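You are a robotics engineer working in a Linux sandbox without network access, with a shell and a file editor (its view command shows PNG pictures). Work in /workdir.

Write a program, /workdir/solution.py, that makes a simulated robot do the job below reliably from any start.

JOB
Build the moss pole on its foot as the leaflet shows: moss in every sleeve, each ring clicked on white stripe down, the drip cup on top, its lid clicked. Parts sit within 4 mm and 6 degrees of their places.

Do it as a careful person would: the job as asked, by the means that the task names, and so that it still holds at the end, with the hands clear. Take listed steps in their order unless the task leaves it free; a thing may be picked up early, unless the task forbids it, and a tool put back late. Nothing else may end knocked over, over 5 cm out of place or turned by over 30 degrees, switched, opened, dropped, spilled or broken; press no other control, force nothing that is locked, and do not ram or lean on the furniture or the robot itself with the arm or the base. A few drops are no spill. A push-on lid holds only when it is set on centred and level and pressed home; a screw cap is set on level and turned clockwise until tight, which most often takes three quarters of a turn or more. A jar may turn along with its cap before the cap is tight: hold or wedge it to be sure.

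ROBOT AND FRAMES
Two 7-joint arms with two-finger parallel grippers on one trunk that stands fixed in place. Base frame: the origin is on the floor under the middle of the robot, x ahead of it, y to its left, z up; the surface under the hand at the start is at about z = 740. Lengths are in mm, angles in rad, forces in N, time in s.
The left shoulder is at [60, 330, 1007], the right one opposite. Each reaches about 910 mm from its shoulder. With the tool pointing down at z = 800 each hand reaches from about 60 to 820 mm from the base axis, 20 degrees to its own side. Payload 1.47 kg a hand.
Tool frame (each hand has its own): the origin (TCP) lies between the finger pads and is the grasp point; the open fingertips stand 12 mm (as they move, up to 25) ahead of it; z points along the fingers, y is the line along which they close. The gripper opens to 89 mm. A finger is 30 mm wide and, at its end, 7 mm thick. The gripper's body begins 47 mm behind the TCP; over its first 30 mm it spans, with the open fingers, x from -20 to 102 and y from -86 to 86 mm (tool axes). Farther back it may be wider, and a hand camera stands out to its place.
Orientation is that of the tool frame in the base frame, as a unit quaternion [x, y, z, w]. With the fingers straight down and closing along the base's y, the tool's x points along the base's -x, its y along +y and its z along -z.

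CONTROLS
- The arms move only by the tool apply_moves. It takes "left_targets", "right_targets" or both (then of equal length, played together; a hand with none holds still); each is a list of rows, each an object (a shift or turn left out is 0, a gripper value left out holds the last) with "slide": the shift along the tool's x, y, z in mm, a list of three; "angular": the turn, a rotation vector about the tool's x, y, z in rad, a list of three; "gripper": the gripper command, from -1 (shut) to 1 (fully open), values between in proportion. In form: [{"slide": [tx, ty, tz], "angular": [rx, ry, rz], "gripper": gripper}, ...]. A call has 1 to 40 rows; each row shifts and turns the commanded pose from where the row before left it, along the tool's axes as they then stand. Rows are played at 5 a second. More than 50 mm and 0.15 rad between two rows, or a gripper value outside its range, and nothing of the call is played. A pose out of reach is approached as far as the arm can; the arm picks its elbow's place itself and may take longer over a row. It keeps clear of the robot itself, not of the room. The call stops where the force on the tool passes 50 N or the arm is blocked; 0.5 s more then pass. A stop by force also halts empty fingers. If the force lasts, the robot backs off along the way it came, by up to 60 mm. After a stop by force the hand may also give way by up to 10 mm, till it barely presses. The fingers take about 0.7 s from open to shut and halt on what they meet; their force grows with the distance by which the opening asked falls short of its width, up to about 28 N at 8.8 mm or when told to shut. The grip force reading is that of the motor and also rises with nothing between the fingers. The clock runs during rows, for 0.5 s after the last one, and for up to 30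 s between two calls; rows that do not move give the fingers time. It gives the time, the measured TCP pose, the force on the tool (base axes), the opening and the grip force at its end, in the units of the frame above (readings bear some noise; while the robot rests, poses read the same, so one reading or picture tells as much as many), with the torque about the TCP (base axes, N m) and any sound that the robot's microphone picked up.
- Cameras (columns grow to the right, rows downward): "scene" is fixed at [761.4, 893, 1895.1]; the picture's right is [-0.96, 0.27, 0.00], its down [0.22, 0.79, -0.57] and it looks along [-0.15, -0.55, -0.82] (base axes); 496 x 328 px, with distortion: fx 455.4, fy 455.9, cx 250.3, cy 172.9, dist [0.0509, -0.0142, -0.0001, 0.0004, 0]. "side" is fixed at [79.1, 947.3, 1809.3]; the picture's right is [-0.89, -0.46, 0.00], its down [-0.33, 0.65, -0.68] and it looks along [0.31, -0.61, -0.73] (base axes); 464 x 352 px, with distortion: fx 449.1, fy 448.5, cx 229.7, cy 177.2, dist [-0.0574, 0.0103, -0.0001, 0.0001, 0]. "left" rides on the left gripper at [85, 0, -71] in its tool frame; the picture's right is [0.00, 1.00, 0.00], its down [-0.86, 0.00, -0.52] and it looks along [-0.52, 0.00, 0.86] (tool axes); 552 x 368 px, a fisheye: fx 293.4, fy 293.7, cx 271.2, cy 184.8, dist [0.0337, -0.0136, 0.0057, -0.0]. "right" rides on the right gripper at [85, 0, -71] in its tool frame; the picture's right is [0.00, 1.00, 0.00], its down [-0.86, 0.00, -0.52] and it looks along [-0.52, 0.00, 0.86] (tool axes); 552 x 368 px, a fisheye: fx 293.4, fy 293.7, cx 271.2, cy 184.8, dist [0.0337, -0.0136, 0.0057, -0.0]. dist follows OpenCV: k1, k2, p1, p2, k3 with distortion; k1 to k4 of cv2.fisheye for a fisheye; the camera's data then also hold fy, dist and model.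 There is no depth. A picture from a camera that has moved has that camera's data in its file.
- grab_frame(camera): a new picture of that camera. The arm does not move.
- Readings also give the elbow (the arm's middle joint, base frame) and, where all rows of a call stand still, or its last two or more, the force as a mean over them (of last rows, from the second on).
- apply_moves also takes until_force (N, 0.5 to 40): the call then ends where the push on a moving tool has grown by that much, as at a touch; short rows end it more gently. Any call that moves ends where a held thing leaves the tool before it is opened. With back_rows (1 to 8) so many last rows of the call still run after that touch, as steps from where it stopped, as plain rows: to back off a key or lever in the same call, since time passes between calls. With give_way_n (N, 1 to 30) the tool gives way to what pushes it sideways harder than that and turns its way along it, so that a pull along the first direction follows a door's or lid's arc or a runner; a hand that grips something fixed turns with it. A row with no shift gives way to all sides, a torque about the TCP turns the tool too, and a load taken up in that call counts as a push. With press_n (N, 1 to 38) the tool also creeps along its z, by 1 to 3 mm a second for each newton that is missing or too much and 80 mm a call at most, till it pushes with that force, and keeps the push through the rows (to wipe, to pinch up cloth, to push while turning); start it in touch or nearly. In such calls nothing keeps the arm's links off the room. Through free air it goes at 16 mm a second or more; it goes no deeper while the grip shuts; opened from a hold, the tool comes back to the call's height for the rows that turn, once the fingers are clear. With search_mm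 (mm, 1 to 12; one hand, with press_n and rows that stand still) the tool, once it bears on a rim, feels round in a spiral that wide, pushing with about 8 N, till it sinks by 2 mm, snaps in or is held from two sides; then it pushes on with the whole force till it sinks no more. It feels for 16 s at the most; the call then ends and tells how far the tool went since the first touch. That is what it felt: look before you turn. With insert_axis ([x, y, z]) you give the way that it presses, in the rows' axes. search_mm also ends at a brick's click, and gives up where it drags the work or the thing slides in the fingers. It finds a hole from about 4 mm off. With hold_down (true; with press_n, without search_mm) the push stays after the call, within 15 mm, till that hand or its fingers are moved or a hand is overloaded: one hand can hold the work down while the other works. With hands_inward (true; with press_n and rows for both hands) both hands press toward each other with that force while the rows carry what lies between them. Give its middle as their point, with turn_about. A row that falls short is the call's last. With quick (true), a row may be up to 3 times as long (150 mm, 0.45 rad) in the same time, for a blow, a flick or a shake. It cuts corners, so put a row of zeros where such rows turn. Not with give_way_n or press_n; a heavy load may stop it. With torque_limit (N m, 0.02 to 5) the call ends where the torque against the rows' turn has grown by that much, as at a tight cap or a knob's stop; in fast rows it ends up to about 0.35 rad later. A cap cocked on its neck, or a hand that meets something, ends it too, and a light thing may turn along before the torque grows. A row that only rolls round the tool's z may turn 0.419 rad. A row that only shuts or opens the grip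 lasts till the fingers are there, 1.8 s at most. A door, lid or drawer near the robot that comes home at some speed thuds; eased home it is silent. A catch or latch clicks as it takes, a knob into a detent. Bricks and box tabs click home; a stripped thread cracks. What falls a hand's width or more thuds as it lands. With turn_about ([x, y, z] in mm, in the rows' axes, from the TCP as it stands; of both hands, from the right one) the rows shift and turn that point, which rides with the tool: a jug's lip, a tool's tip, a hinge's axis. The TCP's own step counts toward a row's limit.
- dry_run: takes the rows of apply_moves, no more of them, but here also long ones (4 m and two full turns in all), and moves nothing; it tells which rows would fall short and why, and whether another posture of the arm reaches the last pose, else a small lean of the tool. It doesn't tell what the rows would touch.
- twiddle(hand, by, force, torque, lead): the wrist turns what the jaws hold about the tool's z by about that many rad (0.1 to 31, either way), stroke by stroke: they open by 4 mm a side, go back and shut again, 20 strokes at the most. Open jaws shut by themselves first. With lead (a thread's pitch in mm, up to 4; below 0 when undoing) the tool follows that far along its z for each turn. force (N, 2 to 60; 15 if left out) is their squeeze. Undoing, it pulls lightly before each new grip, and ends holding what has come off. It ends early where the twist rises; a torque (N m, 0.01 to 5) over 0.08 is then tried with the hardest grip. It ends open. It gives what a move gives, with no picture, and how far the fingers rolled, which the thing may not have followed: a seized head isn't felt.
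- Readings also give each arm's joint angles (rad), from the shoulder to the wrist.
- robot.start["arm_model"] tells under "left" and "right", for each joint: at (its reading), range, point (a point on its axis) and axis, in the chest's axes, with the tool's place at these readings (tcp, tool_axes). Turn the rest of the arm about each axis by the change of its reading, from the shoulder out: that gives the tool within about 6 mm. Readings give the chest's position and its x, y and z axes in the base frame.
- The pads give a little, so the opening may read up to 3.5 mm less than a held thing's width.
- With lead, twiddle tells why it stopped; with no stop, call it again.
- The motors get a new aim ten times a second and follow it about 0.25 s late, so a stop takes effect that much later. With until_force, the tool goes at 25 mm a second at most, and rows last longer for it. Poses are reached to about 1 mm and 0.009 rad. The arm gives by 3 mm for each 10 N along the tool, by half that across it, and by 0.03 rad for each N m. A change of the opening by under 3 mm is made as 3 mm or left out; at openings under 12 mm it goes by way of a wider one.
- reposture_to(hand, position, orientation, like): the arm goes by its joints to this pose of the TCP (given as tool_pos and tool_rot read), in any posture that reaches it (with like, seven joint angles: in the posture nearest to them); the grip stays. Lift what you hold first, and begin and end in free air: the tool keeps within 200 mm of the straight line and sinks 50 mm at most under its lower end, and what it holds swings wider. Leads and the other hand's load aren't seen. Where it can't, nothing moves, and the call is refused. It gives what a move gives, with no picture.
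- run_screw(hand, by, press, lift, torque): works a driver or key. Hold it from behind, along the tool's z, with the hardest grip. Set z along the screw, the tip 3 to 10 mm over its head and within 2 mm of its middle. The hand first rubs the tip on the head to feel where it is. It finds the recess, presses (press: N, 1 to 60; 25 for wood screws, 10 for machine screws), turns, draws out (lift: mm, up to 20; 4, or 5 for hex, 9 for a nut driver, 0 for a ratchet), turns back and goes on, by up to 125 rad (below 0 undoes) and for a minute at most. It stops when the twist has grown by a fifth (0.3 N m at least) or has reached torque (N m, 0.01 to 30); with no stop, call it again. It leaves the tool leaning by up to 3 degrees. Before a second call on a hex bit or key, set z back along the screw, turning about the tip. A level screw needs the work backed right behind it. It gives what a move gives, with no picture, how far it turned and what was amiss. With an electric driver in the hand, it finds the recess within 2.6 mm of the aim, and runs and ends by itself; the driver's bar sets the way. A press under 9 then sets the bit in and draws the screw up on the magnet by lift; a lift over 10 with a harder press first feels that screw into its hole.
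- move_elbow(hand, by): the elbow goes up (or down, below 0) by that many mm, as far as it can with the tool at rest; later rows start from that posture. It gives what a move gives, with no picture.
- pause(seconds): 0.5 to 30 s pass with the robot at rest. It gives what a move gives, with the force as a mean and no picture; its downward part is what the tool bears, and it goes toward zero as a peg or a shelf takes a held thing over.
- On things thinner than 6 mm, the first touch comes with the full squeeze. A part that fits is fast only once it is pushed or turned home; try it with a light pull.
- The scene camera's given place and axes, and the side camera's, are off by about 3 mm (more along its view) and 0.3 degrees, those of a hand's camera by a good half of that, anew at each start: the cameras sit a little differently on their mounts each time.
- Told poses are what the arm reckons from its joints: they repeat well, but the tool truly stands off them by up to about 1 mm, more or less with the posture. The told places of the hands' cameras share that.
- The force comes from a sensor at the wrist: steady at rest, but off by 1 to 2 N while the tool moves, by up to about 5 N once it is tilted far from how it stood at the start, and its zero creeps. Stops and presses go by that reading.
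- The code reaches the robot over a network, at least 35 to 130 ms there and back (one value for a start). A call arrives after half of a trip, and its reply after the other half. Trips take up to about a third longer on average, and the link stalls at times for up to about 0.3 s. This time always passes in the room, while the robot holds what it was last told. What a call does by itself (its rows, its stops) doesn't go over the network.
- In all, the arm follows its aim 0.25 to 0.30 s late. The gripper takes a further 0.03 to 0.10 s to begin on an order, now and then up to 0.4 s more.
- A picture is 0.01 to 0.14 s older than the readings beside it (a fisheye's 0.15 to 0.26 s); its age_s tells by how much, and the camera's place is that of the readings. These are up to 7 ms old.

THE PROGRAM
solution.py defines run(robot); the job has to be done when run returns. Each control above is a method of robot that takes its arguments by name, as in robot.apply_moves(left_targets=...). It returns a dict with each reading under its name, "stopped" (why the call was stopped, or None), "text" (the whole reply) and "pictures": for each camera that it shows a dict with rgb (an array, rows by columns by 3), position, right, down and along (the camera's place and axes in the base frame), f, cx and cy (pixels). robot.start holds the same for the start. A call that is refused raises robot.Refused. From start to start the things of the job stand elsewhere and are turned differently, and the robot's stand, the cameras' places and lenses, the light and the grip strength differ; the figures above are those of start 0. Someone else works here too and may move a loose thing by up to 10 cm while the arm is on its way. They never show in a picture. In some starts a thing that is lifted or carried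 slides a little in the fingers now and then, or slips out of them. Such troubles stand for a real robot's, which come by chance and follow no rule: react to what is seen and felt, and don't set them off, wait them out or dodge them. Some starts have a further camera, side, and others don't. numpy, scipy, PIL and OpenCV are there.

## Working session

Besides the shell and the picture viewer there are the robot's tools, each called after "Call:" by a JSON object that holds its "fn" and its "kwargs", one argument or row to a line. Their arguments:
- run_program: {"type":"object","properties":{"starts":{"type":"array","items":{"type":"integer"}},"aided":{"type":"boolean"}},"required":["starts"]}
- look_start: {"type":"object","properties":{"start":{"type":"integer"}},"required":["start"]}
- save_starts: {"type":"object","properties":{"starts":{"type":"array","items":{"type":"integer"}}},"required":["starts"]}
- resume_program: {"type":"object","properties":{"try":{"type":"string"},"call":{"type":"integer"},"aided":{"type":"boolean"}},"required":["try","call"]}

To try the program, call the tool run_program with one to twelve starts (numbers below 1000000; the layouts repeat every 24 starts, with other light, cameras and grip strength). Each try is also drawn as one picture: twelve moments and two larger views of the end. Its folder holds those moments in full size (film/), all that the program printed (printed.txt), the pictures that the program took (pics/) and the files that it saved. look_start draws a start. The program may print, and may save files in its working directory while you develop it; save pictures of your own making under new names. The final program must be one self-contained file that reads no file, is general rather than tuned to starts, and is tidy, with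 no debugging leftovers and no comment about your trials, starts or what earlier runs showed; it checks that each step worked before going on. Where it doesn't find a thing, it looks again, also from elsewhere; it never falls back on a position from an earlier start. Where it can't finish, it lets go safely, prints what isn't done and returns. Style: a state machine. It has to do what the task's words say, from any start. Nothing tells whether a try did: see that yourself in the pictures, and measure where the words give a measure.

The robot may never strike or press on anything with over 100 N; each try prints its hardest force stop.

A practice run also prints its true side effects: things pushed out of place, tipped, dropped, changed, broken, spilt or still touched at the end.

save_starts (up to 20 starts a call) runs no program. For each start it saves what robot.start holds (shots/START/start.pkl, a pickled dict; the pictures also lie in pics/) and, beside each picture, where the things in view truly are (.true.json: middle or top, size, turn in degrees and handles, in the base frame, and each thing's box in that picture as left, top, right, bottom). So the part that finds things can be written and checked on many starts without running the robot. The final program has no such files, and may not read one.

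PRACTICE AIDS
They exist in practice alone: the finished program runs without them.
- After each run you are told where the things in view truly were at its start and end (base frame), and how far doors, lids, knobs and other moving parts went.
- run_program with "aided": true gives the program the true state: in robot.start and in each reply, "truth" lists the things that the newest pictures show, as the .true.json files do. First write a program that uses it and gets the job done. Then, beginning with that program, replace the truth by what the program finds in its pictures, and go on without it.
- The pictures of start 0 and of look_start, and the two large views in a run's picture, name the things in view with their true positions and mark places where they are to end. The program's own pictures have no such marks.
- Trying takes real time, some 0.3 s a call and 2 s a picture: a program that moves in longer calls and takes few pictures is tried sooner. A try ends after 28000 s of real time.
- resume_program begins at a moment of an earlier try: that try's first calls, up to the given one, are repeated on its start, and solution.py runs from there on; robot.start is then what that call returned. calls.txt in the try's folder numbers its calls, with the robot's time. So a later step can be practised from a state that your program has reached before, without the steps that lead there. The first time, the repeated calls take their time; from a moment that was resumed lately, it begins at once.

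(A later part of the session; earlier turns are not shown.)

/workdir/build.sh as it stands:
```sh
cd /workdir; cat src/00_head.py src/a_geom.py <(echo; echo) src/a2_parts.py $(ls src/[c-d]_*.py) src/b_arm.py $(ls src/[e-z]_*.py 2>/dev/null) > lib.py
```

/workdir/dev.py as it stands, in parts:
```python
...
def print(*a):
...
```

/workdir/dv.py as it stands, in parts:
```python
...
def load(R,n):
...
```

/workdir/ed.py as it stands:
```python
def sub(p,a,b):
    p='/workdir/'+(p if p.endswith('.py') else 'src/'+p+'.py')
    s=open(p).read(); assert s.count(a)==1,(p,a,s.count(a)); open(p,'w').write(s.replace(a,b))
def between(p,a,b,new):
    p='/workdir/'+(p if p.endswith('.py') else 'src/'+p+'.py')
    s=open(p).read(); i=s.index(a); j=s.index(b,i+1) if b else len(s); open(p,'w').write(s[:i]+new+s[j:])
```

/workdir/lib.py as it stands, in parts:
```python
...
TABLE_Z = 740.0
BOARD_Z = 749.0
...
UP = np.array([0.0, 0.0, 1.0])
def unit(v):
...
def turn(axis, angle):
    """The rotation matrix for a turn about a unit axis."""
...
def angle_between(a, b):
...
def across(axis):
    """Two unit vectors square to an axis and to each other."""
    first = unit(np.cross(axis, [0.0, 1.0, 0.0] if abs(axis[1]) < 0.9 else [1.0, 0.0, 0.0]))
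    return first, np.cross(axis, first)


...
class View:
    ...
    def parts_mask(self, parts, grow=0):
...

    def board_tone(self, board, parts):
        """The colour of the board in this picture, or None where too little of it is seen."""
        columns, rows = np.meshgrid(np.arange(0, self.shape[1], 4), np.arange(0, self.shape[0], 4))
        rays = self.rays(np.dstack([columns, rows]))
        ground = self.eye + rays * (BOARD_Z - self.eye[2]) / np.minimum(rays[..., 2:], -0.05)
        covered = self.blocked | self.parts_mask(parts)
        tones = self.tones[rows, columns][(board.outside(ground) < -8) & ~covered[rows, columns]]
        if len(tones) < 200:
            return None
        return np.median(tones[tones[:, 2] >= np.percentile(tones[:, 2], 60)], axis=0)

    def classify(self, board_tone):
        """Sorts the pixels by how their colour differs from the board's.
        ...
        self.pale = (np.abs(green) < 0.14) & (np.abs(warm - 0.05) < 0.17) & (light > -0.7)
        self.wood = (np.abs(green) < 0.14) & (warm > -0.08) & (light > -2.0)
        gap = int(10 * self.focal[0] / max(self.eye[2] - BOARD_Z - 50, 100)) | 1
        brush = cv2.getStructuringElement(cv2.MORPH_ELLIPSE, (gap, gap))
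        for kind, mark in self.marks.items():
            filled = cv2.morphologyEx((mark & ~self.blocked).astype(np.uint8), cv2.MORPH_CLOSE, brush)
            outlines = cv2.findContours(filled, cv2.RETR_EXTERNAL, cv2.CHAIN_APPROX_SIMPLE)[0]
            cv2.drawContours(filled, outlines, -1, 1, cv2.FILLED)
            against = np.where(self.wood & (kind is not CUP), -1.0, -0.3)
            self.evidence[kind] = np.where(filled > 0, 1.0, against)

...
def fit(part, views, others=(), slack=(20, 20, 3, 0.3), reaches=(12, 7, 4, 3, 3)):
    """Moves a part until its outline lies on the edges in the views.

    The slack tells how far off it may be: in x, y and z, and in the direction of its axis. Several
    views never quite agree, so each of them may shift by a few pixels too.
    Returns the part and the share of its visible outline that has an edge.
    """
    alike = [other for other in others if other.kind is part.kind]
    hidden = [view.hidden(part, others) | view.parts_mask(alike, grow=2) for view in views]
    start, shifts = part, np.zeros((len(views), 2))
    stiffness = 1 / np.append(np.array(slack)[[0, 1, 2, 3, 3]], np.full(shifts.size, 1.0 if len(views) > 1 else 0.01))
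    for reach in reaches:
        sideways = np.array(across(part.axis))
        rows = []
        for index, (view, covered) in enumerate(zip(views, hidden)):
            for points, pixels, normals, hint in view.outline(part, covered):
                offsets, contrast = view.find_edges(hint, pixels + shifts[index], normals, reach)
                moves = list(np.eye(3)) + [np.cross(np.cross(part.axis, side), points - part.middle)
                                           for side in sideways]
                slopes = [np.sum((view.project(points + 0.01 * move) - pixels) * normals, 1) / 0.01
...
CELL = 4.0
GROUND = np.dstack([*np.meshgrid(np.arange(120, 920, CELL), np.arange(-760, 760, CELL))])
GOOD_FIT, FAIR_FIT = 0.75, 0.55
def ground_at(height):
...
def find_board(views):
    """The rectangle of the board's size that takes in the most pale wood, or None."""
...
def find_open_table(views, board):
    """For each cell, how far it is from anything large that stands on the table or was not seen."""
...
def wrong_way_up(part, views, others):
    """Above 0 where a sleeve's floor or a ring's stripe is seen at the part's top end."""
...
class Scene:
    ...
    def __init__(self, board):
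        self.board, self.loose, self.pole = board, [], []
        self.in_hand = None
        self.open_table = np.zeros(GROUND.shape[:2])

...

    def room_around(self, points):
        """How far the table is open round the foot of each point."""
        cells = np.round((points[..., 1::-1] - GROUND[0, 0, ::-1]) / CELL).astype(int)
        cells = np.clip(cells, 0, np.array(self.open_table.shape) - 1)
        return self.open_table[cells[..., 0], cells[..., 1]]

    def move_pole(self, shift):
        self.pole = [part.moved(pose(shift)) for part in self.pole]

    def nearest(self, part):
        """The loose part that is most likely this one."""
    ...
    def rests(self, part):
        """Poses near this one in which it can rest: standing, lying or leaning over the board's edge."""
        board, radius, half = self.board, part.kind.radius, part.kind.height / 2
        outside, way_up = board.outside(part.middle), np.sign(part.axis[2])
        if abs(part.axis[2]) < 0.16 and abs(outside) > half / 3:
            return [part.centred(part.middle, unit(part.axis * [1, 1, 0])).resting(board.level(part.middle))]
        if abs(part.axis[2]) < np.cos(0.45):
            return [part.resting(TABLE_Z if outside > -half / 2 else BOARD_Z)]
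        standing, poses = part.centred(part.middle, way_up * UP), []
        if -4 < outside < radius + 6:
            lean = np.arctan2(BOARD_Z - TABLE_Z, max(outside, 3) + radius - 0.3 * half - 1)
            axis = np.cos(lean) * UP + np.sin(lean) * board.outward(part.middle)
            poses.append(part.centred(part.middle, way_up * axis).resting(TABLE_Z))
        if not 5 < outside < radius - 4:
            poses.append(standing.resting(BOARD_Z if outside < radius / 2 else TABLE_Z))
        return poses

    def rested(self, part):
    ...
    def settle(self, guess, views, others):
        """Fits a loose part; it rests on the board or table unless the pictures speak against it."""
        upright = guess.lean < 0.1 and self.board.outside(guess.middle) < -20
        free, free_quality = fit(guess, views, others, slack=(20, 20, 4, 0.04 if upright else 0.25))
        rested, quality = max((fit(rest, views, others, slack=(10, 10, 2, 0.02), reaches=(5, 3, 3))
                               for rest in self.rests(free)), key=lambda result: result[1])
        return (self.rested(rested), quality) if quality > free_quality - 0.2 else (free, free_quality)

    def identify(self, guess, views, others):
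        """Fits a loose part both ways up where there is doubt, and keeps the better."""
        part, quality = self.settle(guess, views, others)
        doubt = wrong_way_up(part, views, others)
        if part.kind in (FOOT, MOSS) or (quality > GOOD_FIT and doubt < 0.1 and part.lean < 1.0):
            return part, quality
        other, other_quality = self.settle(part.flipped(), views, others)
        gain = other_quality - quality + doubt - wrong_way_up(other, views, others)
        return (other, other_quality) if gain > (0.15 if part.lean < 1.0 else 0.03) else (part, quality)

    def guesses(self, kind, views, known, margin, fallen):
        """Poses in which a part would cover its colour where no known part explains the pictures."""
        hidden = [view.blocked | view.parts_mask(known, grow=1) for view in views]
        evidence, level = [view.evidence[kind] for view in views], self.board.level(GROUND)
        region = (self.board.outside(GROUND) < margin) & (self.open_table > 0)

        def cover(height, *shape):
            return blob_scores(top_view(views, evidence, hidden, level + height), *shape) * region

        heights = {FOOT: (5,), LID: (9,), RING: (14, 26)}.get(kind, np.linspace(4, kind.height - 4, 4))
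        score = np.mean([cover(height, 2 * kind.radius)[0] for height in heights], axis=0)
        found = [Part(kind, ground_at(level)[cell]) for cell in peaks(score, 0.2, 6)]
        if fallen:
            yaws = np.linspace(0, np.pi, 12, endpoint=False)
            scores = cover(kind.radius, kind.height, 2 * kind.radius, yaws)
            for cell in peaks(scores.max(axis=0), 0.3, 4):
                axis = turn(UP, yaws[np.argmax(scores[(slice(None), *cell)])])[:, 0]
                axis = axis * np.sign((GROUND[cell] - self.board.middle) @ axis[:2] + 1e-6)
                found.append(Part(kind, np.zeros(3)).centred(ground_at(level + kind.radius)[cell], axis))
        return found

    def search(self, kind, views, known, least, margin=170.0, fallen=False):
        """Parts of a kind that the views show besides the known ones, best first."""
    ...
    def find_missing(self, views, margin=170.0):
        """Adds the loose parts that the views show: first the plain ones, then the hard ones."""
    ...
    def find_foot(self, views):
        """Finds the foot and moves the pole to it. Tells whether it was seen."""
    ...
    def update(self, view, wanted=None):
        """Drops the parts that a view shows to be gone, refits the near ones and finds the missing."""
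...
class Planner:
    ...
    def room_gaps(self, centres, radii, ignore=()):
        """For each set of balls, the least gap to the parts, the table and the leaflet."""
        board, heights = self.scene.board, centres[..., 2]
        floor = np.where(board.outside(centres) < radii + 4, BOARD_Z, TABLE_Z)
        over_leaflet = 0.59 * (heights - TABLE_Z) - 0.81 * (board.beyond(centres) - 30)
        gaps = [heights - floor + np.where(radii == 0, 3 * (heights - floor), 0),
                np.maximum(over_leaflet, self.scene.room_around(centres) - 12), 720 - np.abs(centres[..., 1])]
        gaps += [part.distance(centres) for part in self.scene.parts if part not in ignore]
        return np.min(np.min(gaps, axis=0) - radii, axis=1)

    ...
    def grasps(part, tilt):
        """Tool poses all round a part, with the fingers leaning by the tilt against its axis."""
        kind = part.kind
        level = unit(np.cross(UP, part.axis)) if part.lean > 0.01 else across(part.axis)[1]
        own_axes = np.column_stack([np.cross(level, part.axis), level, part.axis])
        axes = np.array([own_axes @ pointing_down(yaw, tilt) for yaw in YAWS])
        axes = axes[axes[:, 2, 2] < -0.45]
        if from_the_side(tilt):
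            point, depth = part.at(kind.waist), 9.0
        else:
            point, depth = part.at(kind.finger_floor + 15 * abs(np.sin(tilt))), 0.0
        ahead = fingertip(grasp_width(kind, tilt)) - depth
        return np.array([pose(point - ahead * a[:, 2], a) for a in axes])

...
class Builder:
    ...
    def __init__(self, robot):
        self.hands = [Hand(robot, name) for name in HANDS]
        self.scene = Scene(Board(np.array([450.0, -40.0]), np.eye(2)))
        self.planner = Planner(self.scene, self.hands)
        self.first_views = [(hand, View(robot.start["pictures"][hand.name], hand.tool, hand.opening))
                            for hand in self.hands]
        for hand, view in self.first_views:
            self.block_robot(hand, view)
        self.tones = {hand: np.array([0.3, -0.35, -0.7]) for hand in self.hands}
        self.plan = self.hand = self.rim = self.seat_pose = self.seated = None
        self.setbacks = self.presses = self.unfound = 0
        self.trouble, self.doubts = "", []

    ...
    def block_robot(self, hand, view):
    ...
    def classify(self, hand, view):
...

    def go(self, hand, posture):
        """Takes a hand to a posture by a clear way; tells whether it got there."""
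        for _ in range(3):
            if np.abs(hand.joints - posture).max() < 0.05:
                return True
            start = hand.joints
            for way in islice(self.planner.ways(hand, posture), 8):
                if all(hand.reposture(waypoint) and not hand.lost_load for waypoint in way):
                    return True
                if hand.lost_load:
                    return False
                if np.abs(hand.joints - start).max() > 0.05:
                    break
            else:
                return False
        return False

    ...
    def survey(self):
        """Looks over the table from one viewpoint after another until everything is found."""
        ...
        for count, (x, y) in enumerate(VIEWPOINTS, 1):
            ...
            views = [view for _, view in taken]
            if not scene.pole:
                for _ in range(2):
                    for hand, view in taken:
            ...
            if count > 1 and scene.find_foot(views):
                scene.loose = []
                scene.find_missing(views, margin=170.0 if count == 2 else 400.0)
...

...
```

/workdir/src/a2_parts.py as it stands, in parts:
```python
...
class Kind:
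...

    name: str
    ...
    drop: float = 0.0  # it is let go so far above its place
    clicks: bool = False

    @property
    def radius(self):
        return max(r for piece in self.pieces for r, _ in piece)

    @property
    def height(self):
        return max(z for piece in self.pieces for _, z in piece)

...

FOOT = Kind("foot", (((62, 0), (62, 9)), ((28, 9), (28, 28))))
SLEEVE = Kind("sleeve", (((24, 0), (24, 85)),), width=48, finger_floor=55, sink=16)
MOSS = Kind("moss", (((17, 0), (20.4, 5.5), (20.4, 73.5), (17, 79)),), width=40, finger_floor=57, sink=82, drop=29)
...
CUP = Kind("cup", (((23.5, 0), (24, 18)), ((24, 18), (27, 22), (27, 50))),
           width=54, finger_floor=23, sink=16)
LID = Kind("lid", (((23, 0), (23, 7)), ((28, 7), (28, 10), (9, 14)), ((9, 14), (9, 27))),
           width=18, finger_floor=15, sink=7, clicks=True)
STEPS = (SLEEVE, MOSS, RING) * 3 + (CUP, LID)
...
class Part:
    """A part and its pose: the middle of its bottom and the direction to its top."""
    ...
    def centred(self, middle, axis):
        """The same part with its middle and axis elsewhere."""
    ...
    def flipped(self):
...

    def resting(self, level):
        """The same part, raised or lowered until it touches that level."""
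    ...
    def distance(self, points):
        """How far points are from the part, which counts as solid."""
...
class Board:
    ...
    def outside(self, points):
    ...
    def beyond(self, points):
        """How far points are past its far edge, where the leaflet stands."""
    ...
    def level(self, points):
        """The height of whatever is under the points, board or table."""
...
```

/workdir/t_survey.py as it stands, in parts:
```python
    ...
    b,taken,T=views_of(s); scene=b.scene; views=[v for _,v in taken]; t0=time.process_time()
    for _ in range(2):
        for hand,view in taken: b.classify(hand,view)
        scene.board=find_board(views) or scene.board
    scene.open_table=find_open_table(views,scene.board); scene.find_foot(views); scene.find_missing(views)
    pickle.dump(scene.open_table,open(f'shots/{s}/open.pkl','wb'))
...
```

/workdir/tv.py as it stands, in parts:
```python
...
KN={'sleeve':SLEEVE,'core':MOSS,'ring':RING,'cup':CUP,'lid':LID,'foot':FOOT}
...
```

View /workdir/v/a.png

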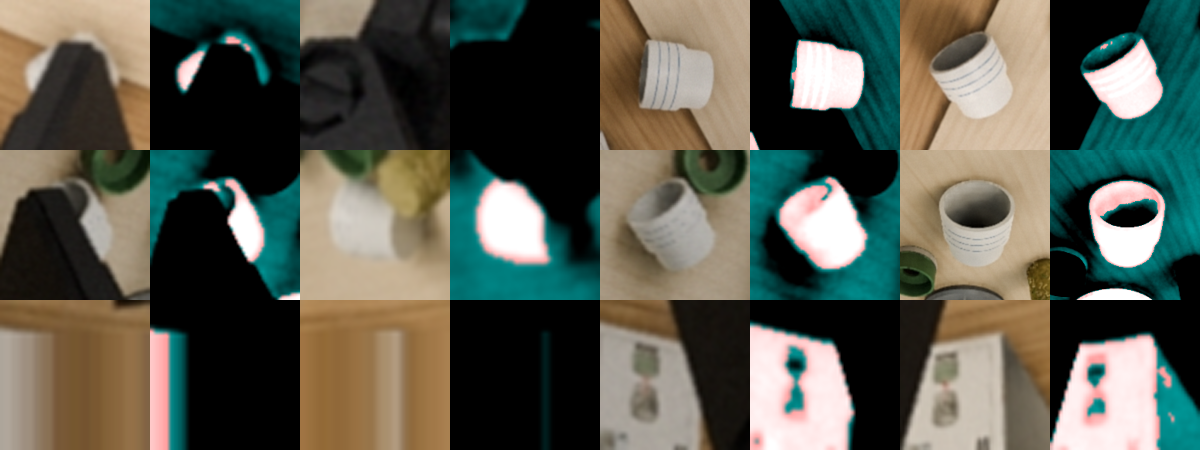

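```bash
cd /workdir; python - <<'E'
from ed import *
sub('a_geom','''    """Two unit vectors square to an axis and to each other."""
    first = unit(np.cross(axis, [0.0, 1.0, 0.0] if abs(axis[1]) < 0.9 else [1.0, 0.0, 0.0]))
    return first, np.cross(axis, first)
''','''    """Two unit vectors square to an axis and to each other; the first is level."""
    first = unit(np.cross(UP, axis) if abs(axis[2]) < 0.9999 else np.cross(axis, [1.0, 0.0, 0.0]))
    return first, np.cross(axis, first)
''')
sub('f_plan','''        level = unit(np.cross(UP, part.axis)) if part.lean > 0.01 else across(part.axis)[1]
''','''        level = across(part.axis)[0]
''')
sub('a2_parts','''    clicks: bool = False

''','''    clicks: bool = False
    lying_lean: float = np.pi / 2  # of its axis when it has fallen over

''')
sub('a2_parts','width=54, finger_floor=23, sink=16)','width=54, finger_floor=23, sink=16, lying_lean=1.42)')
sub('a2_parts','sink=7, clicks=True)','sink=7, clicks=True, lying_lean=2.41)')
sub('a2_parts','''    @property
    def lowest(self):''','''    @property
    def lying(self):
        return 0.45 < self.lean < np.pi - 0.45

    @property
    def lowest(self):''')
sub('a2_parts','''    def resting(self, level):''','''    def laid(self, heading):
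        """The same part fallen over, with its top towards a heading."""
        lean = self.kind.lying_lean
        return self.centred(self.middle, turn(UP, heading) @ [np.sin(lean), 0.0, np.cos(lean)])

    def resting(self, level):''')
sub('a2_parts','''    @property
    def lying(self):''','''    @property
    def heading(self):
        return np.arctan2(self.axis[1], self.axis[0])

    @property
    def lying(self):''')
sub('c_vision','''    The slack tells how far off it may be: in x, y and z, and in the direction of its axis. Several
    views never quite agree, so each of them may shift by a few pixels too.
''','''    The slack tells how far off it may be: in x, y and z, and in the direction of its axis; a lying
    part may swing round more. Several views never quite agree, so each may shift by a few pixels too.
''')
between('c_vision','    stiffness = 1 / np.append','    for reach in reaches','''    stiffness = 1 / np.concatenate([slack[:3], [slack[3] + 0.4 * part.lying, slack[3]],
                                    np.full(shifts.size, 1.0 if len(views) > 1 else 0.01)])
''')
sub('c_vision','''            against = np.where(self.wood & (kind is not CUP), -1.0, -0.3)
''','''            against = np.where(self.wood & ((warm > 0.3) | (kind is not CUP)), -1.0, -0.3)
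''')
sub('c_vision','''    def board_tone(self, board, parts):
        """The colour of the board in this picture, or None where too little of it is seen."""
        columns, rows = np.meshgrid(np.arange(0, self.shape[1], 4), np.arange(0, self.shape[0], 4))
        rays = self.rays(np.dstack([columns, rows]))
        ground = self.eye + rays * (BOARD_Z - self.eye[2]) / np.minimum(rays[..., 2:], -0.05)
        covered = self.blocked | self.parts_mask(parts)
        tones = self.tones[rows, columns][(board.outside(ground) < -8) & ~covered[rows, columns]]
''','''    def ground(self, height):
        """Where every fourth pixel of every fourth row looks at a level plane."""
        rays = self.rays(np.dstack(np.meshgrid(np.arange(0, self.shape[1], 4), np.arange(0, self.shape[0], 4))))
        return self.eye + rays * (height - self.eye[2]) / np.minimum(rays[..., 2:], -0.05)

    def block_solid(self, distance):
        """Marks what is hidden behind a thing on the table, given by the distance from it."""
        heights = np.arange(TABLE_Z + 10, min(self.eye[2], TABLE_Z + 280), 30)
        hit = np.any([distance(self.ground(height)) < 0 for height in heights], axis=0)
        self.blocked |= cv2.resize(hit.astype(np.uint8), self.shape[::-1]) > 0

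    def board_tone(self, board, parts):
        """The colour of the board in this picture, or None where too little of it is seen."""
        covered = self.blocked | self.parts_mask(parts)
        tones = self.tones[::4, ::4][(board.outside(self.ground(BOARD_Z)) < -8) & ~covered[::4, ::4]]
''')
sub('d_scene','self.open_table = np.zeros(GROUND.shape[:2])','self.open_table = np.full(GROUND.shape[:2], 1000.0)')
between('d_scene','    def room_around','    def move_pole','''    def leaflet_distance(self, points):
        """How far points are from what stands beyond the board: the leaflet, leaning back, or the like."""
        cells = np.round((points[..., 1::-1] - GROUND[0, 0, ::-1]) / CELL).astype(int)
        cells = np.clip(cells, 0, np.array(self.open_table.shape) - 1)
        above = 0.59 * (points[..., 2] - TABLE_Z) - 0.81 * (self.board.beyond(points) - 30)
        return np.maximum(above, self.open_table[cells[..., 0], cells[..., 1]] - 12)

''')
between('f_plan','''        over_leaflet = 0.59''','''        gaps += [part.distance''','''        gaps = [heights - floor + np.where(radii == 0, 3 * (heights - floor), 0),
                self.scene.leaflet_distance(centres), 720 - np.abs(centres[..., 1])]
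''')
between('d_scene','''        if abs(part.axis[2]) < 0.16 and''','''        standing, poses''','''        if part.lying:
            return [part.laid(part.heading).resting(TABLE_Z if outside > 0 else BOARD_Z)]
''')
between('d_scene','''        upright = guess.lean < 0.1 and''','''        rested, quality = max(''','''        steady = (angle_between(guess.axis, self.rested(guess).axis) < 0.1
                  and not -20 < self.board.outside(guess.middle) < 35)
        free, free_quality = fit(guess, views, others, slack=(20, 20, 4, 0.04 if steady else 0.25))
''')
between('d_scene','''    def identify''','''    def guesses''','''    def identify(self, guess, views, others):
        """Fits a loose part; where there is doubt, also the other way up or lying another way."""
        part, quality = self.settle(guess, views, others)
        doubt = wrong_way_up(part, views, others)
        if part.kind in (FOOT, MOSS) or (quality > GOOD_FIT and doubt < 0.1 and not part.lying):
            return part, quality
        rivals = [part.flipped()]
        if part.lying:
            count = 2 if part.kind is SLEEVE else 6
            rivals = [self.rested(part.laid(part.heading + 2 * np.pi * k / count)) for k in range(1, count)]
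        results = [(quality - doubt + (0.03 if part.lying else 0.15), part, quality)]
        for rival in rivals:
            other, other_quality = self.settle(rival, views, others)
            results.append((other_quality - wrong_way_up(other, views, others), other, other_quality))
        return max(results, key=lambda result: result[0])[1:]

''')
between('d_scene','''                axis = turn(UP, yaws[np.argmax''','''        return found

    def search''','''                heading = yaws[np.argmax(scores[(slice(None), *cell)])]
                heading += np.pi * ((GROUND[cell] - self.board.middle) @ [np.cos(heading), np.sin(heading)] < 0)
                found.append(self.rested(Part(kind, ground_at(level)[cell]).laid(heading)))
''')
sub('g_build','''        self.block_robot(hand, view)
        self.classify(hand, view)
        return view
''','''        self.block_robot(hand, view)
        view.block_solid(self.scene.leaflet_distance)
        self.classify(hand, view)
        return view
''')
between('g_build','''            if not scene.pole:
                for _ in range(2):''','''                scene.loose = []''','''            if count == 1:
                continue
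            if not scene.pole:
                self.find_table(taken)
            if scene.find_foot(views):
''')
sub('g_build','''    def go(self, hand, posture):''','''    def find_table(self, taken):
        """Finds the board and the open table round it in the views that the hands have taken."""
        scene, views = self.scene, [view for _, view in taken]
        for _ in range(2):
            for hand, view in taken:
                self.classify(hand, view)
            scene.board = find_board(views) or scene.board
        scene.open_table = find_open_table(views, scene.board)
        for view in views:
            view.block_solid(scene.leaflet_distance)

    def go(self, hand, posture):''')
between('t_survey.py',"    for _ in range(2):","scene.find_foot","    b.find_table(taken); ")
E
bash build.sh; cat > t_fall.py <<'E'
from dv import *
from t_survey import compare
import re
# all survey groups and close views of runs in which something is lying or upside down
def truth_of(ds):
    T={}
    for d in ds:
        for t in d['truth']: T[(t['name'],tuple(t['centre']))]=t
    return [t for t in T.values() if t['centre'][2]>700]
for R in sys.argv[1:]:
    N=len(glob.glob(R+'/v*.pkl')); D={n:pickle.load(open(f'{R}/v{n:03d}.pkl','rb')) for n in range(1,N+1)}; n=5; done=set()
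    while n<=N:
        st=D[n]['state']; k=1
        if st=='survey':
            while n+k<=N and D[n+k]['state']=='survey' and k<4: k+=1
        T=truth_of([D[m] for m in range(n,n+k)]); odd=[t for t in T if t['tilt']>25]; key=(st,str([t['centre'] for t in odd]))
        if odd and st in('survey','approach') and (key not in done or st=='approach'):
            done.add(key); L=[load(R,m) for m in range(n,n+k)]; sc=L[0][2]; V=[l[1] for l in L]; t0=time.process_time()
            for v in V: v.block_solid(sc.leaflet_distance)
            if st=='survey': sc.loose=[]; sc.find_missing(V)
            else:
                near=[t for t in odd if np.hypot(*(np.array(t['centre'])-D[n]['tool'][:3,3])[:2])<50]
                if not near: n+=k; continue
                w=sc.nearest(Part(KN[near[0]['name'].split()[-1]],np.array(near[0]['centre'],float))); sc.update(V[0],wanted=w); odd=near
            out=[]
            for t in odd:
                p=sc.nearest(Part(KN[t['name'].split()[-1]],np.array(t['centre'],float)))
                out.append(f"{t['name'].split()[-1]}{t['centre']}/{t['tilt']}: "+('none' if p is None else f"d{(p.middle-t['centre']).round().astype(int).tolist()}/{np.degrees(p.lean):.0f} h{np.degrees(p.heading):.0f}"))
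            print(R[5:],n,st[:3],'%.1fs'%(time.process_time()-t0),'; '.join(out),'unf',sc.unfound,flush=True)
        n+=k
E
OMP_NUM_THREADS=1 python t_fall.py runs/015_* runs/014_start1[369] runs/013_start16 runs/011_start14
```

```text
015_start1 27 sur 3.3s cup[467.0, -345.0, 776.0]/81: d[1, -2, 0]/81 h-140 unf 0
015_start1 31 app 0.2s cup[467.0, -345.0, 776.0]/81: d[3, 2, 0]/81 h-139 unf 0
015_start1 32 app 0.2s cup[467.0, -345.0, 776.0]/81: d[3, 2, 0]/81 h-140 unf 0
015_start1 38 sur 3.0s cup[631.0, -349.0, 776.0]/81: d[10, 0, -9]/81 h-39 unf 0
015_start1 42 app 0.2s cup[631.0, -349.0, 776.0]/81: d[2, 2, 0]/81 h-39 unf 0
015_start1 47 app 0.3s cup[631.0, -349.0, 776.0]/81: d[-1, 2, 0]/81 h-39 unf 0
015_start1 48 app 0.3s cup[631.0, -349.0, 776.0]/81: d[-2, 2, 0]/81 h-39 unf 0
015_start1 49 app 0.3s cup[631.0, -349.0, 776.0]/81: d[-3, 2, 0]/81 h-39 unf 0
015_start1 51 app 0.3s cup[631.0, -349.0, 776.0]/81: d[-3, 2, 0]/81 h-39 unf 0
015_start15 27 sur 2.7s cup[417.0, -161.0, 776.0]/82: d[0, 0, 0]/81 h-118 unf 0
015_start15 64 app 0.3s cup[417.0, -161.0, 776.0]/82: d[0, 3, 0]/81 h-118 unf 0
015_start15 70 sur 2.0s cup[527.0, 359.0, 774.0]/180: d[2, 1, 0]/180 h-180 unf 0
015_start6 27 sur 1.8s cup[579.0, 285.0, 774.0]/180: d[-4, -3, 0]/180 h-180 unf 0
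014_start13 14 sur 1.6s core[433.0, 1.0, 769.0]/90: d[1, 0, 0]/90 h45 unf 0
014_start13 32 sur 1.5s core[433.0, 1.0, 769.0]/90: d[1, 0, 0]/90 h46; core[631.0, 61.0, 760.0]/90: d[0, 1, 0]/90 h7 unf 0
014_start13 36 app 0.0s core[433.0, 1.0, 769.0]/90: d[-2, 0, 0]/90 h45 unf 0
014_start13 52 app 0.0s core[631.0, 61.0, 760.0]/90: d[0, 1, 0]/90 h10 unf 0
014_start13 56 app 0.0s core[481.0, 16.0, 769.0]/90: d[-2, 1, 0]/90 h14 unf 0
014_start16 31 sur 1.9s sleeve[428.0, 165.0, 773.0]/90: d[-1, 0, 0]/90 h-156 unf 0
014_start16 35 app 0.1s sleeve[428.0, 165.0, 773.0]/90: d[1, 0, 0]/90 h-156 unf 0
014_start19 29 app 0.1s sleeve[514.0, 471.0, 764.0]/90: d[1, -1, 0]/90 h90 unf 0
014_start19 37 app 0.0s core[434.0, 458.0, 760.0]/90: d[1, -1, 0]/90 h87 unf 0
013_start16 7 sur 2.4s sleeve[653.0, 106.0, 764.0]/90: d[-2, -1, 0]/90 h-13 unf 0
011_start14 29 app 0.1s sleeve[377.0, 424.0, 764.0]/90: d[0, -2, 0]/90 h91 unf 0
```

```bash
cd /workdir && ls && wc -l src/* && cat mk.sh build.sh && nproc
```

```text
base.py
build.sh
colstat.py
dev.py
dev2.py
dv.py
ed.py
exp.py
hdr.py
lay.py
lg.sh
lg2.sh
lib.py
lib0.py
mk.sh
pics
rect.py
runs
shots
show.py
slides.py
solution.py
src
start0
t_balls.py
t_bias.py
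t_close.py
t_cup.py
t_det.py
t_fall.py
t_ik.py
t_mis.py
t_moss.py
t_open.py
t_plan.py
t_pole.py
t_ref.py
t_ref2.py
t_ring.py
t_s3.py
t_sock.py
t_survey.py
t_tone.py
t_x.py
tv.py
v
   24 src/00_head.py
  168 src/a2_parts.py
   54 src/a_geom.py
   89 src/b_arm.py
  313 src/c_vision.py
  266 src/d_scene.py
   87 src/e_hand.py
  357 src/f_plan.py
  395 src/g_build.py
 1753 total
cd /workdir; bash build.sh; if [ "$1" = final ]; then cp lib.py solution.py; else cat lib.py dev.py > solution.py; fi; python -c "import solution" && wc -l solution.py
cd /workdir; cat src/00_head.py src/a_geom.py <(echo; echo) src/a2_parts.py $(ls src/[c-d]_*.py) src/b_arm.py $(ls src/[e-z]_*.py 2>/dev/null) > lib.py
2
```

```bash
cd /workdir && cat t_survey.py && cat dev.py dev2.py && cat lg2.sh
```

```text
from dv import *
import os
def views_of(s):
    R=[r for r in glob.glob(f'runs/0*_start{s}') if int(r[5:8]) in (8,9,10)][0]
    st=pickle.load(open(f'shots/{s}/start.pkl','rb'))
    class Rb: start=st
    b=Builder(Rb); taken=list(b.first_views); T={}
    for n in range(1,5):
        d,v,sc,held=load(R,n); taken.append(([h for h in b.hands if h.name==d['hand']][0],v))
        for t in d['truth']: T[(t['name'],tuple(t['centre']))]=t
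    return b,taken,list(T.values())
def compare(parts,T,verbose=False):
    TP=[t for t in T if t['name'].split()[-1] in KN]; msg=[]; used=set(); worst=0
    for t in TP:
        k=KN[t['name'].split()[-1]]; c=np.array(t['centre']); cand=[p for p in parts if p.kind is k]
        p=min(cand,key=lambda p:np.linalg.norm(p.middle-c),default=None)
        if p is None or np.linalg.norm(p.middle-c)>15: msg.append(f"MISS {k.name}{c} t{t['tilt']}"); continue
        used.add(id(p)); worst=max(worst,np.linalg.norm(p.middle-c))
        if abs(np.degrees(p.lean)-t['tilt'])>5: msg.append(f"TILT {k.name}{c} {t['tilt']} vs {np.degrees(p.lean):.0f}")
        if t['tilt']>80: msg.append(f"({k.name} axis {p.axis.round(2)})")
    msg+=[f"FALSE {p.kind.name}{p.middle.round()}/{np.degrees(p.lean):.0f}" for p in parts if id(p) not in used]
    return f"worst {worst:.1f} "+'; '.join(msg)
if __name__=='__main__':
  for s in map(int,sys.argv[1:]) if len(sys.argv)>1 else range(24):
    b,taken,T=views_of(s); scene=b.scene; views=[v for _,v in taken]; t0=time.process_time()
    b.find_table(taken); scene.find_foot(views); scene.find_missing(views)
    pickle.dump(scene.open_table,open(f'shots/{s}/open.pkl','wb'))
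    print(s,'%.1fs'%(time.process_time()-t0),compare(scene.parts,T),flush=True)


# ---- practice logging (not part of the final program) ----
import pickle as _pk, time as _tm, traceback as _tb
_print=print
def print(*a):
    with open('log.txt','a') as f: _print(*a,file=f)
    if not str(a[0]).startswith(' ') and '->' not in str(a[0]): _print(*a)
_L={'n':0,'clock':0,'truth':None,'force':None}
def _f(v,d=1): return np.round(np.asarray(v,float),d).tolist()
def _p(p): return None if p is None else f"{p.kind.name}{_f(p.middle)}/{np.degrees(p.lean):.0f}"
_read=Hand.read
def _rd(self,reply):
    _read(self,reply); _L['clock']=reply.get('clock',0); _L['force']=reply.get(self.name+'_ft_force')
    ex=[l for l in reply.get('text','').split('\n') if l.startswith('heard') or 'since the first touch' in l]
    if self.stopped or ex: print(f"      !{_L['clock']} {self.name} at {_f(self.tool[:3,3])} F{_L['force']} w{self.opening}",str(self.stopped).split(':')[-1].split(';')[0][:60],ex)
Hand.read=_rd
class _R:
    def __init__(s,r): s.r=r
    def __getattr__(s,n): return getattr(s.r,n)
    def reposture_to(s,**k):
        try: return s.r.reposture_to(**k)
        except s.r.Refused as e: print('      refused',str(e)[:200]); raise
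def run(robot):
    try: Builder(_R(robot)).run()
    except Exception: print(_tb.format_exc())
_sl=Hand.slide
def _sli(self,*legs,**k):
    r=_sl(self,*legs,**k)
    if r and k.get('until_force',0)>20: print(f"      push end {_f(self.tool[:3,3])} F{_L['force']}")
    return r
Hand.slide=_sli
_rep=Hand.reposture
def _rp(self,q):
    ok=_rep(self,q)
    if not ok or np.abs(self.joints-q).max()>.12: print('      reposture',self.name,ok,_f(self.arm.tools(q[None])[0,:3,3],0),_f(q,2),_f(self.joints-q,2))
    return ok
Hand.reposture=_rp
def _hl(self):
    self.rest(); r=self.robot.grab_frame(camera=self.name); _L['pic']=dict(r['pictures'][self.name]); _L['truth']=r.get('truth')
    return View(_L['pic'],self.tool,self.opening)
Hand.look=_hl
_look=Builder.look
def _lk(self,hand):
    v=_look(self,hand); _L['n']+=1; sc=self.scene; o=self.planner.other(hand)
    pp=lambda p:(p.kind.name,p.base,p.axis,p.sunk)
    _pk.dump(dict(pic=_L['pic'],truth=_L['truth'],hand=hand.name,tool=hand.tool,opening=hand.opening,blocked=np.packbits(v.blocked),tone=self.tones[hand],joints=hand.joints,other=o.joints,
        held=pp(hand.held) if hand.held else None,loose=[pp(p) for p in sc.loose],pole=[pp(p) for p in sc.pole],board=(sc.board.middle,sc.board.axes),state=_L['state'],open=sc.open_table.astype(np.float16)),open(f"v{_L['n']:03d}.pkl",'wb'))
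    return v
Builder.look=_lk
_fit=fit
def fit(*a,**k):
    r=_fit(*a,**k); _L['fits'].append(r); return r
_L['fits']=[]
def _wrap(name):
    f=getattr(Builder,name)
    def g(self):
        _L['state']=name; t=_tm.process_time(); _L['fits']=[]; r=f(self); h=self.hand; sc=self.scene; x=''
        if name=='survey': x=f"board{_f(sc.board.middle)} "+' '.join(_p(p) for p in sc.parts)
        if name=='choose' and r is State.APPROACH: p=self.plan; x=f"{h.name} {_p(p.part)} relay={p.relay} cost{p.cost:.1f} z{_f(p.grasp[:3,2],2)} q{_f(p.posture,1)}"
        if name=='approach': x=_p(self.plan.part)
        if name in('grasp','check') and _L['fits']: x=f"{_p(_L['fits'][0][0])} q{_L['fits'][0][1]:.2f}"
        if name in('grasp','aim','seat') and h.held: x+=f" held{_f(h.held.base)} tilt{np.degrees(h.held.axis[0]):.1f} w{h.opening}"
        if name=='aim' and _L['fits']: x+=f" qh{_L['fits'][0][1]:.2f} n{len(_L['fits'])} rim{_f(self.rim) if self.rim is not None else None} qs{_L['fits'][-1][1]:.2f} seat{_f(self.seat_pose[:3,3]) if self.seat_pose is not None else None}"
        if name=='seat': x+=f" at{_f(h.tool[:3,3])} snapped={h.snapped}"
        print(f"{_L['clock']:6.1f} v{_L['n']} {name}->{r.name if r else None} cpu{_tm.process_time()-t:.1f} {x}")
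        return r
    setattr(Builder,name,g)
for _s in State: _wrap(_s.name.lower())


# ---- practice only: drops parts on purpose to exercise the recovery ----
_ORDER=[LID,LID,LID,CUP,CUP,RING,RING,RING,SLEEVE]
_rng=np.random.default_rng(0)
def _first(kind):
    global STEPS
    s=list(STEPS); s.remove(kind); STEPS=(kind,)+tuple(s)
_plans=Planner.plans
def _pl(self,parts,tilts,relay):
    k=self.scene.steps_left[0]; bad=[p for p in self.scene.loose if p.kind is k and p.lean>.8]
    return _plans(self,[p for p in parts if p in bad or p.kind is not k] if bad else parts,tilts,relay)
Planner.plans=_pl
_D={'n':0,'skip':False}
def _carry(self):
    h=self.hand; _L['state']='drop'; self.setbacks=0
    if _D['n']>0 and (_D['n']==len(_ORDER) or _ORDER[_D['n']] is not h.held.kind):
        self.go(h,self.plan.posture); self.put_down(self.plan.grasp)
        if _D['n']==len(_ORDER): return State.FINISH
        _first(_ORDER[_D['n']]); return State.CHOOSE
    _D['n']+=1; self.park(self.planner.other(h))
    self.go_to_stop(self.planner.spot_stops(h,h.held,h.held_width))
    h.slide((pose(h.aim[:3,3]+UP*_rng.uniform(10,120),h.aim[:3,:3]@turn([0,1,0],_rng.uniform(-.5,.5))),30))
    h.grip(89); h.grip(0); print(f"DROP {h.held.kind.name} from {_f(h.tool[:3,3],0)}")
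    return State.RECOVER
Builder.carry=_carry
_run=run
def run(robot):
    global _rng
    _rng=np.random.default_rng(int(abs(robot.start['left_tool_pos'][0])*10)); _first(_ORDER[0]); _run(robot)
_sv=Builder.survey
def _sv2(self):
    n=_L['n']; r=_sv(self); T={}
    for k in range(n+1,_L['n']+1):
        for t in _pk.load(open(f'v{k:03d}.pkl','rb'))['truth']: T[tuple(t['centre'])]=t
    print(' TRUE',[(t['name'].split()[-1],t['centre'],t['tilt']) for t in T.values() if t['tilt']>5 or t['name'].endswith(STEPS[0].name)])
    return r
Builder.survey=_sv2
for f in "$@"; do echo "== $f"; grep -E "TRUE|DROP|survey->|choose->APP|Step|refused|Trace|Error" runs/$f/log.txt | grep -v slipped | python3 -c "
import sys,re
last=None
for l in sys.stdin:
    l=l.rstrip()
    if 'survey->' in l: l='   '+l.split()[1]+' SEEN '+' '.join(m[0] for m in re.finditer(r'[a-z]+\[[^\]]*\]/(\d+)',l) if int(m[1])>4)
    l=re.sub(r'(\d+)\.\d\b',r'\1',l) if 'choose' not in l else re.sub(r'cpu\S+|q\[.*','',l)
    k=re.sub(r'v\d+|[\d.]+','',l)
    if k in (last or []): continue
    last=((last or [])+[k])[-3:] if 'DROP' not in l else []
    print(l[:170])
"; done
```

```bash
cd /workdir && bash mk.sh && export OMP_NUM_THREADS=1 && (python t_survey.py $(seq 0 11) > /tmp/s1.txt 2>&1 & python t_survey.py $(seq 12 23) > /tmp/s2.txt 2>&1; wait); cat /tmp/s1.txt /tmp/s2.txt | cut -c1-200
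```

```text
1824 solution.py
0 3.9s worst 1.8 (moss axis [0.04 1.   0.  ])
1 3.8s worst 5.2 
2 3.6s worst 2.1 
3 3.8s worst 5.0 
4 3.8s worst 4.8 (moss axis [-0.04  1.    0.  ])
5 3.5s worst 3.2 
6 3.2s worst 4.5 
7 3.5s worst 2.8 
8 3.1s worst 2.2 
9 3.1s worst 2.6 (moss axis [0. 1. 0.])
10 2.8s worst 2.6 
11 3.1s worst 2.5 
12 3.7s worst 2.1 
13 3.6s worst 4.7 
14 4.4s worst 2.5 (sleeve axis [-0.01  1.    0.  ])
15 3.6s worst 2.1 
16 3.6s worst 2.1 
17 3.8s worst 2.7 
18 4.3s worst 2.5 
19 4.8s worst 2.9 (sleeve axis [-0.  1.  0.]); (moss axis [0.07 1.   0.  ])
20 2.8s worst 1.9 
21 2.8s worst 3.9 
22 3.0s worst 3.1 
23 2.9s worst 2.1 
```

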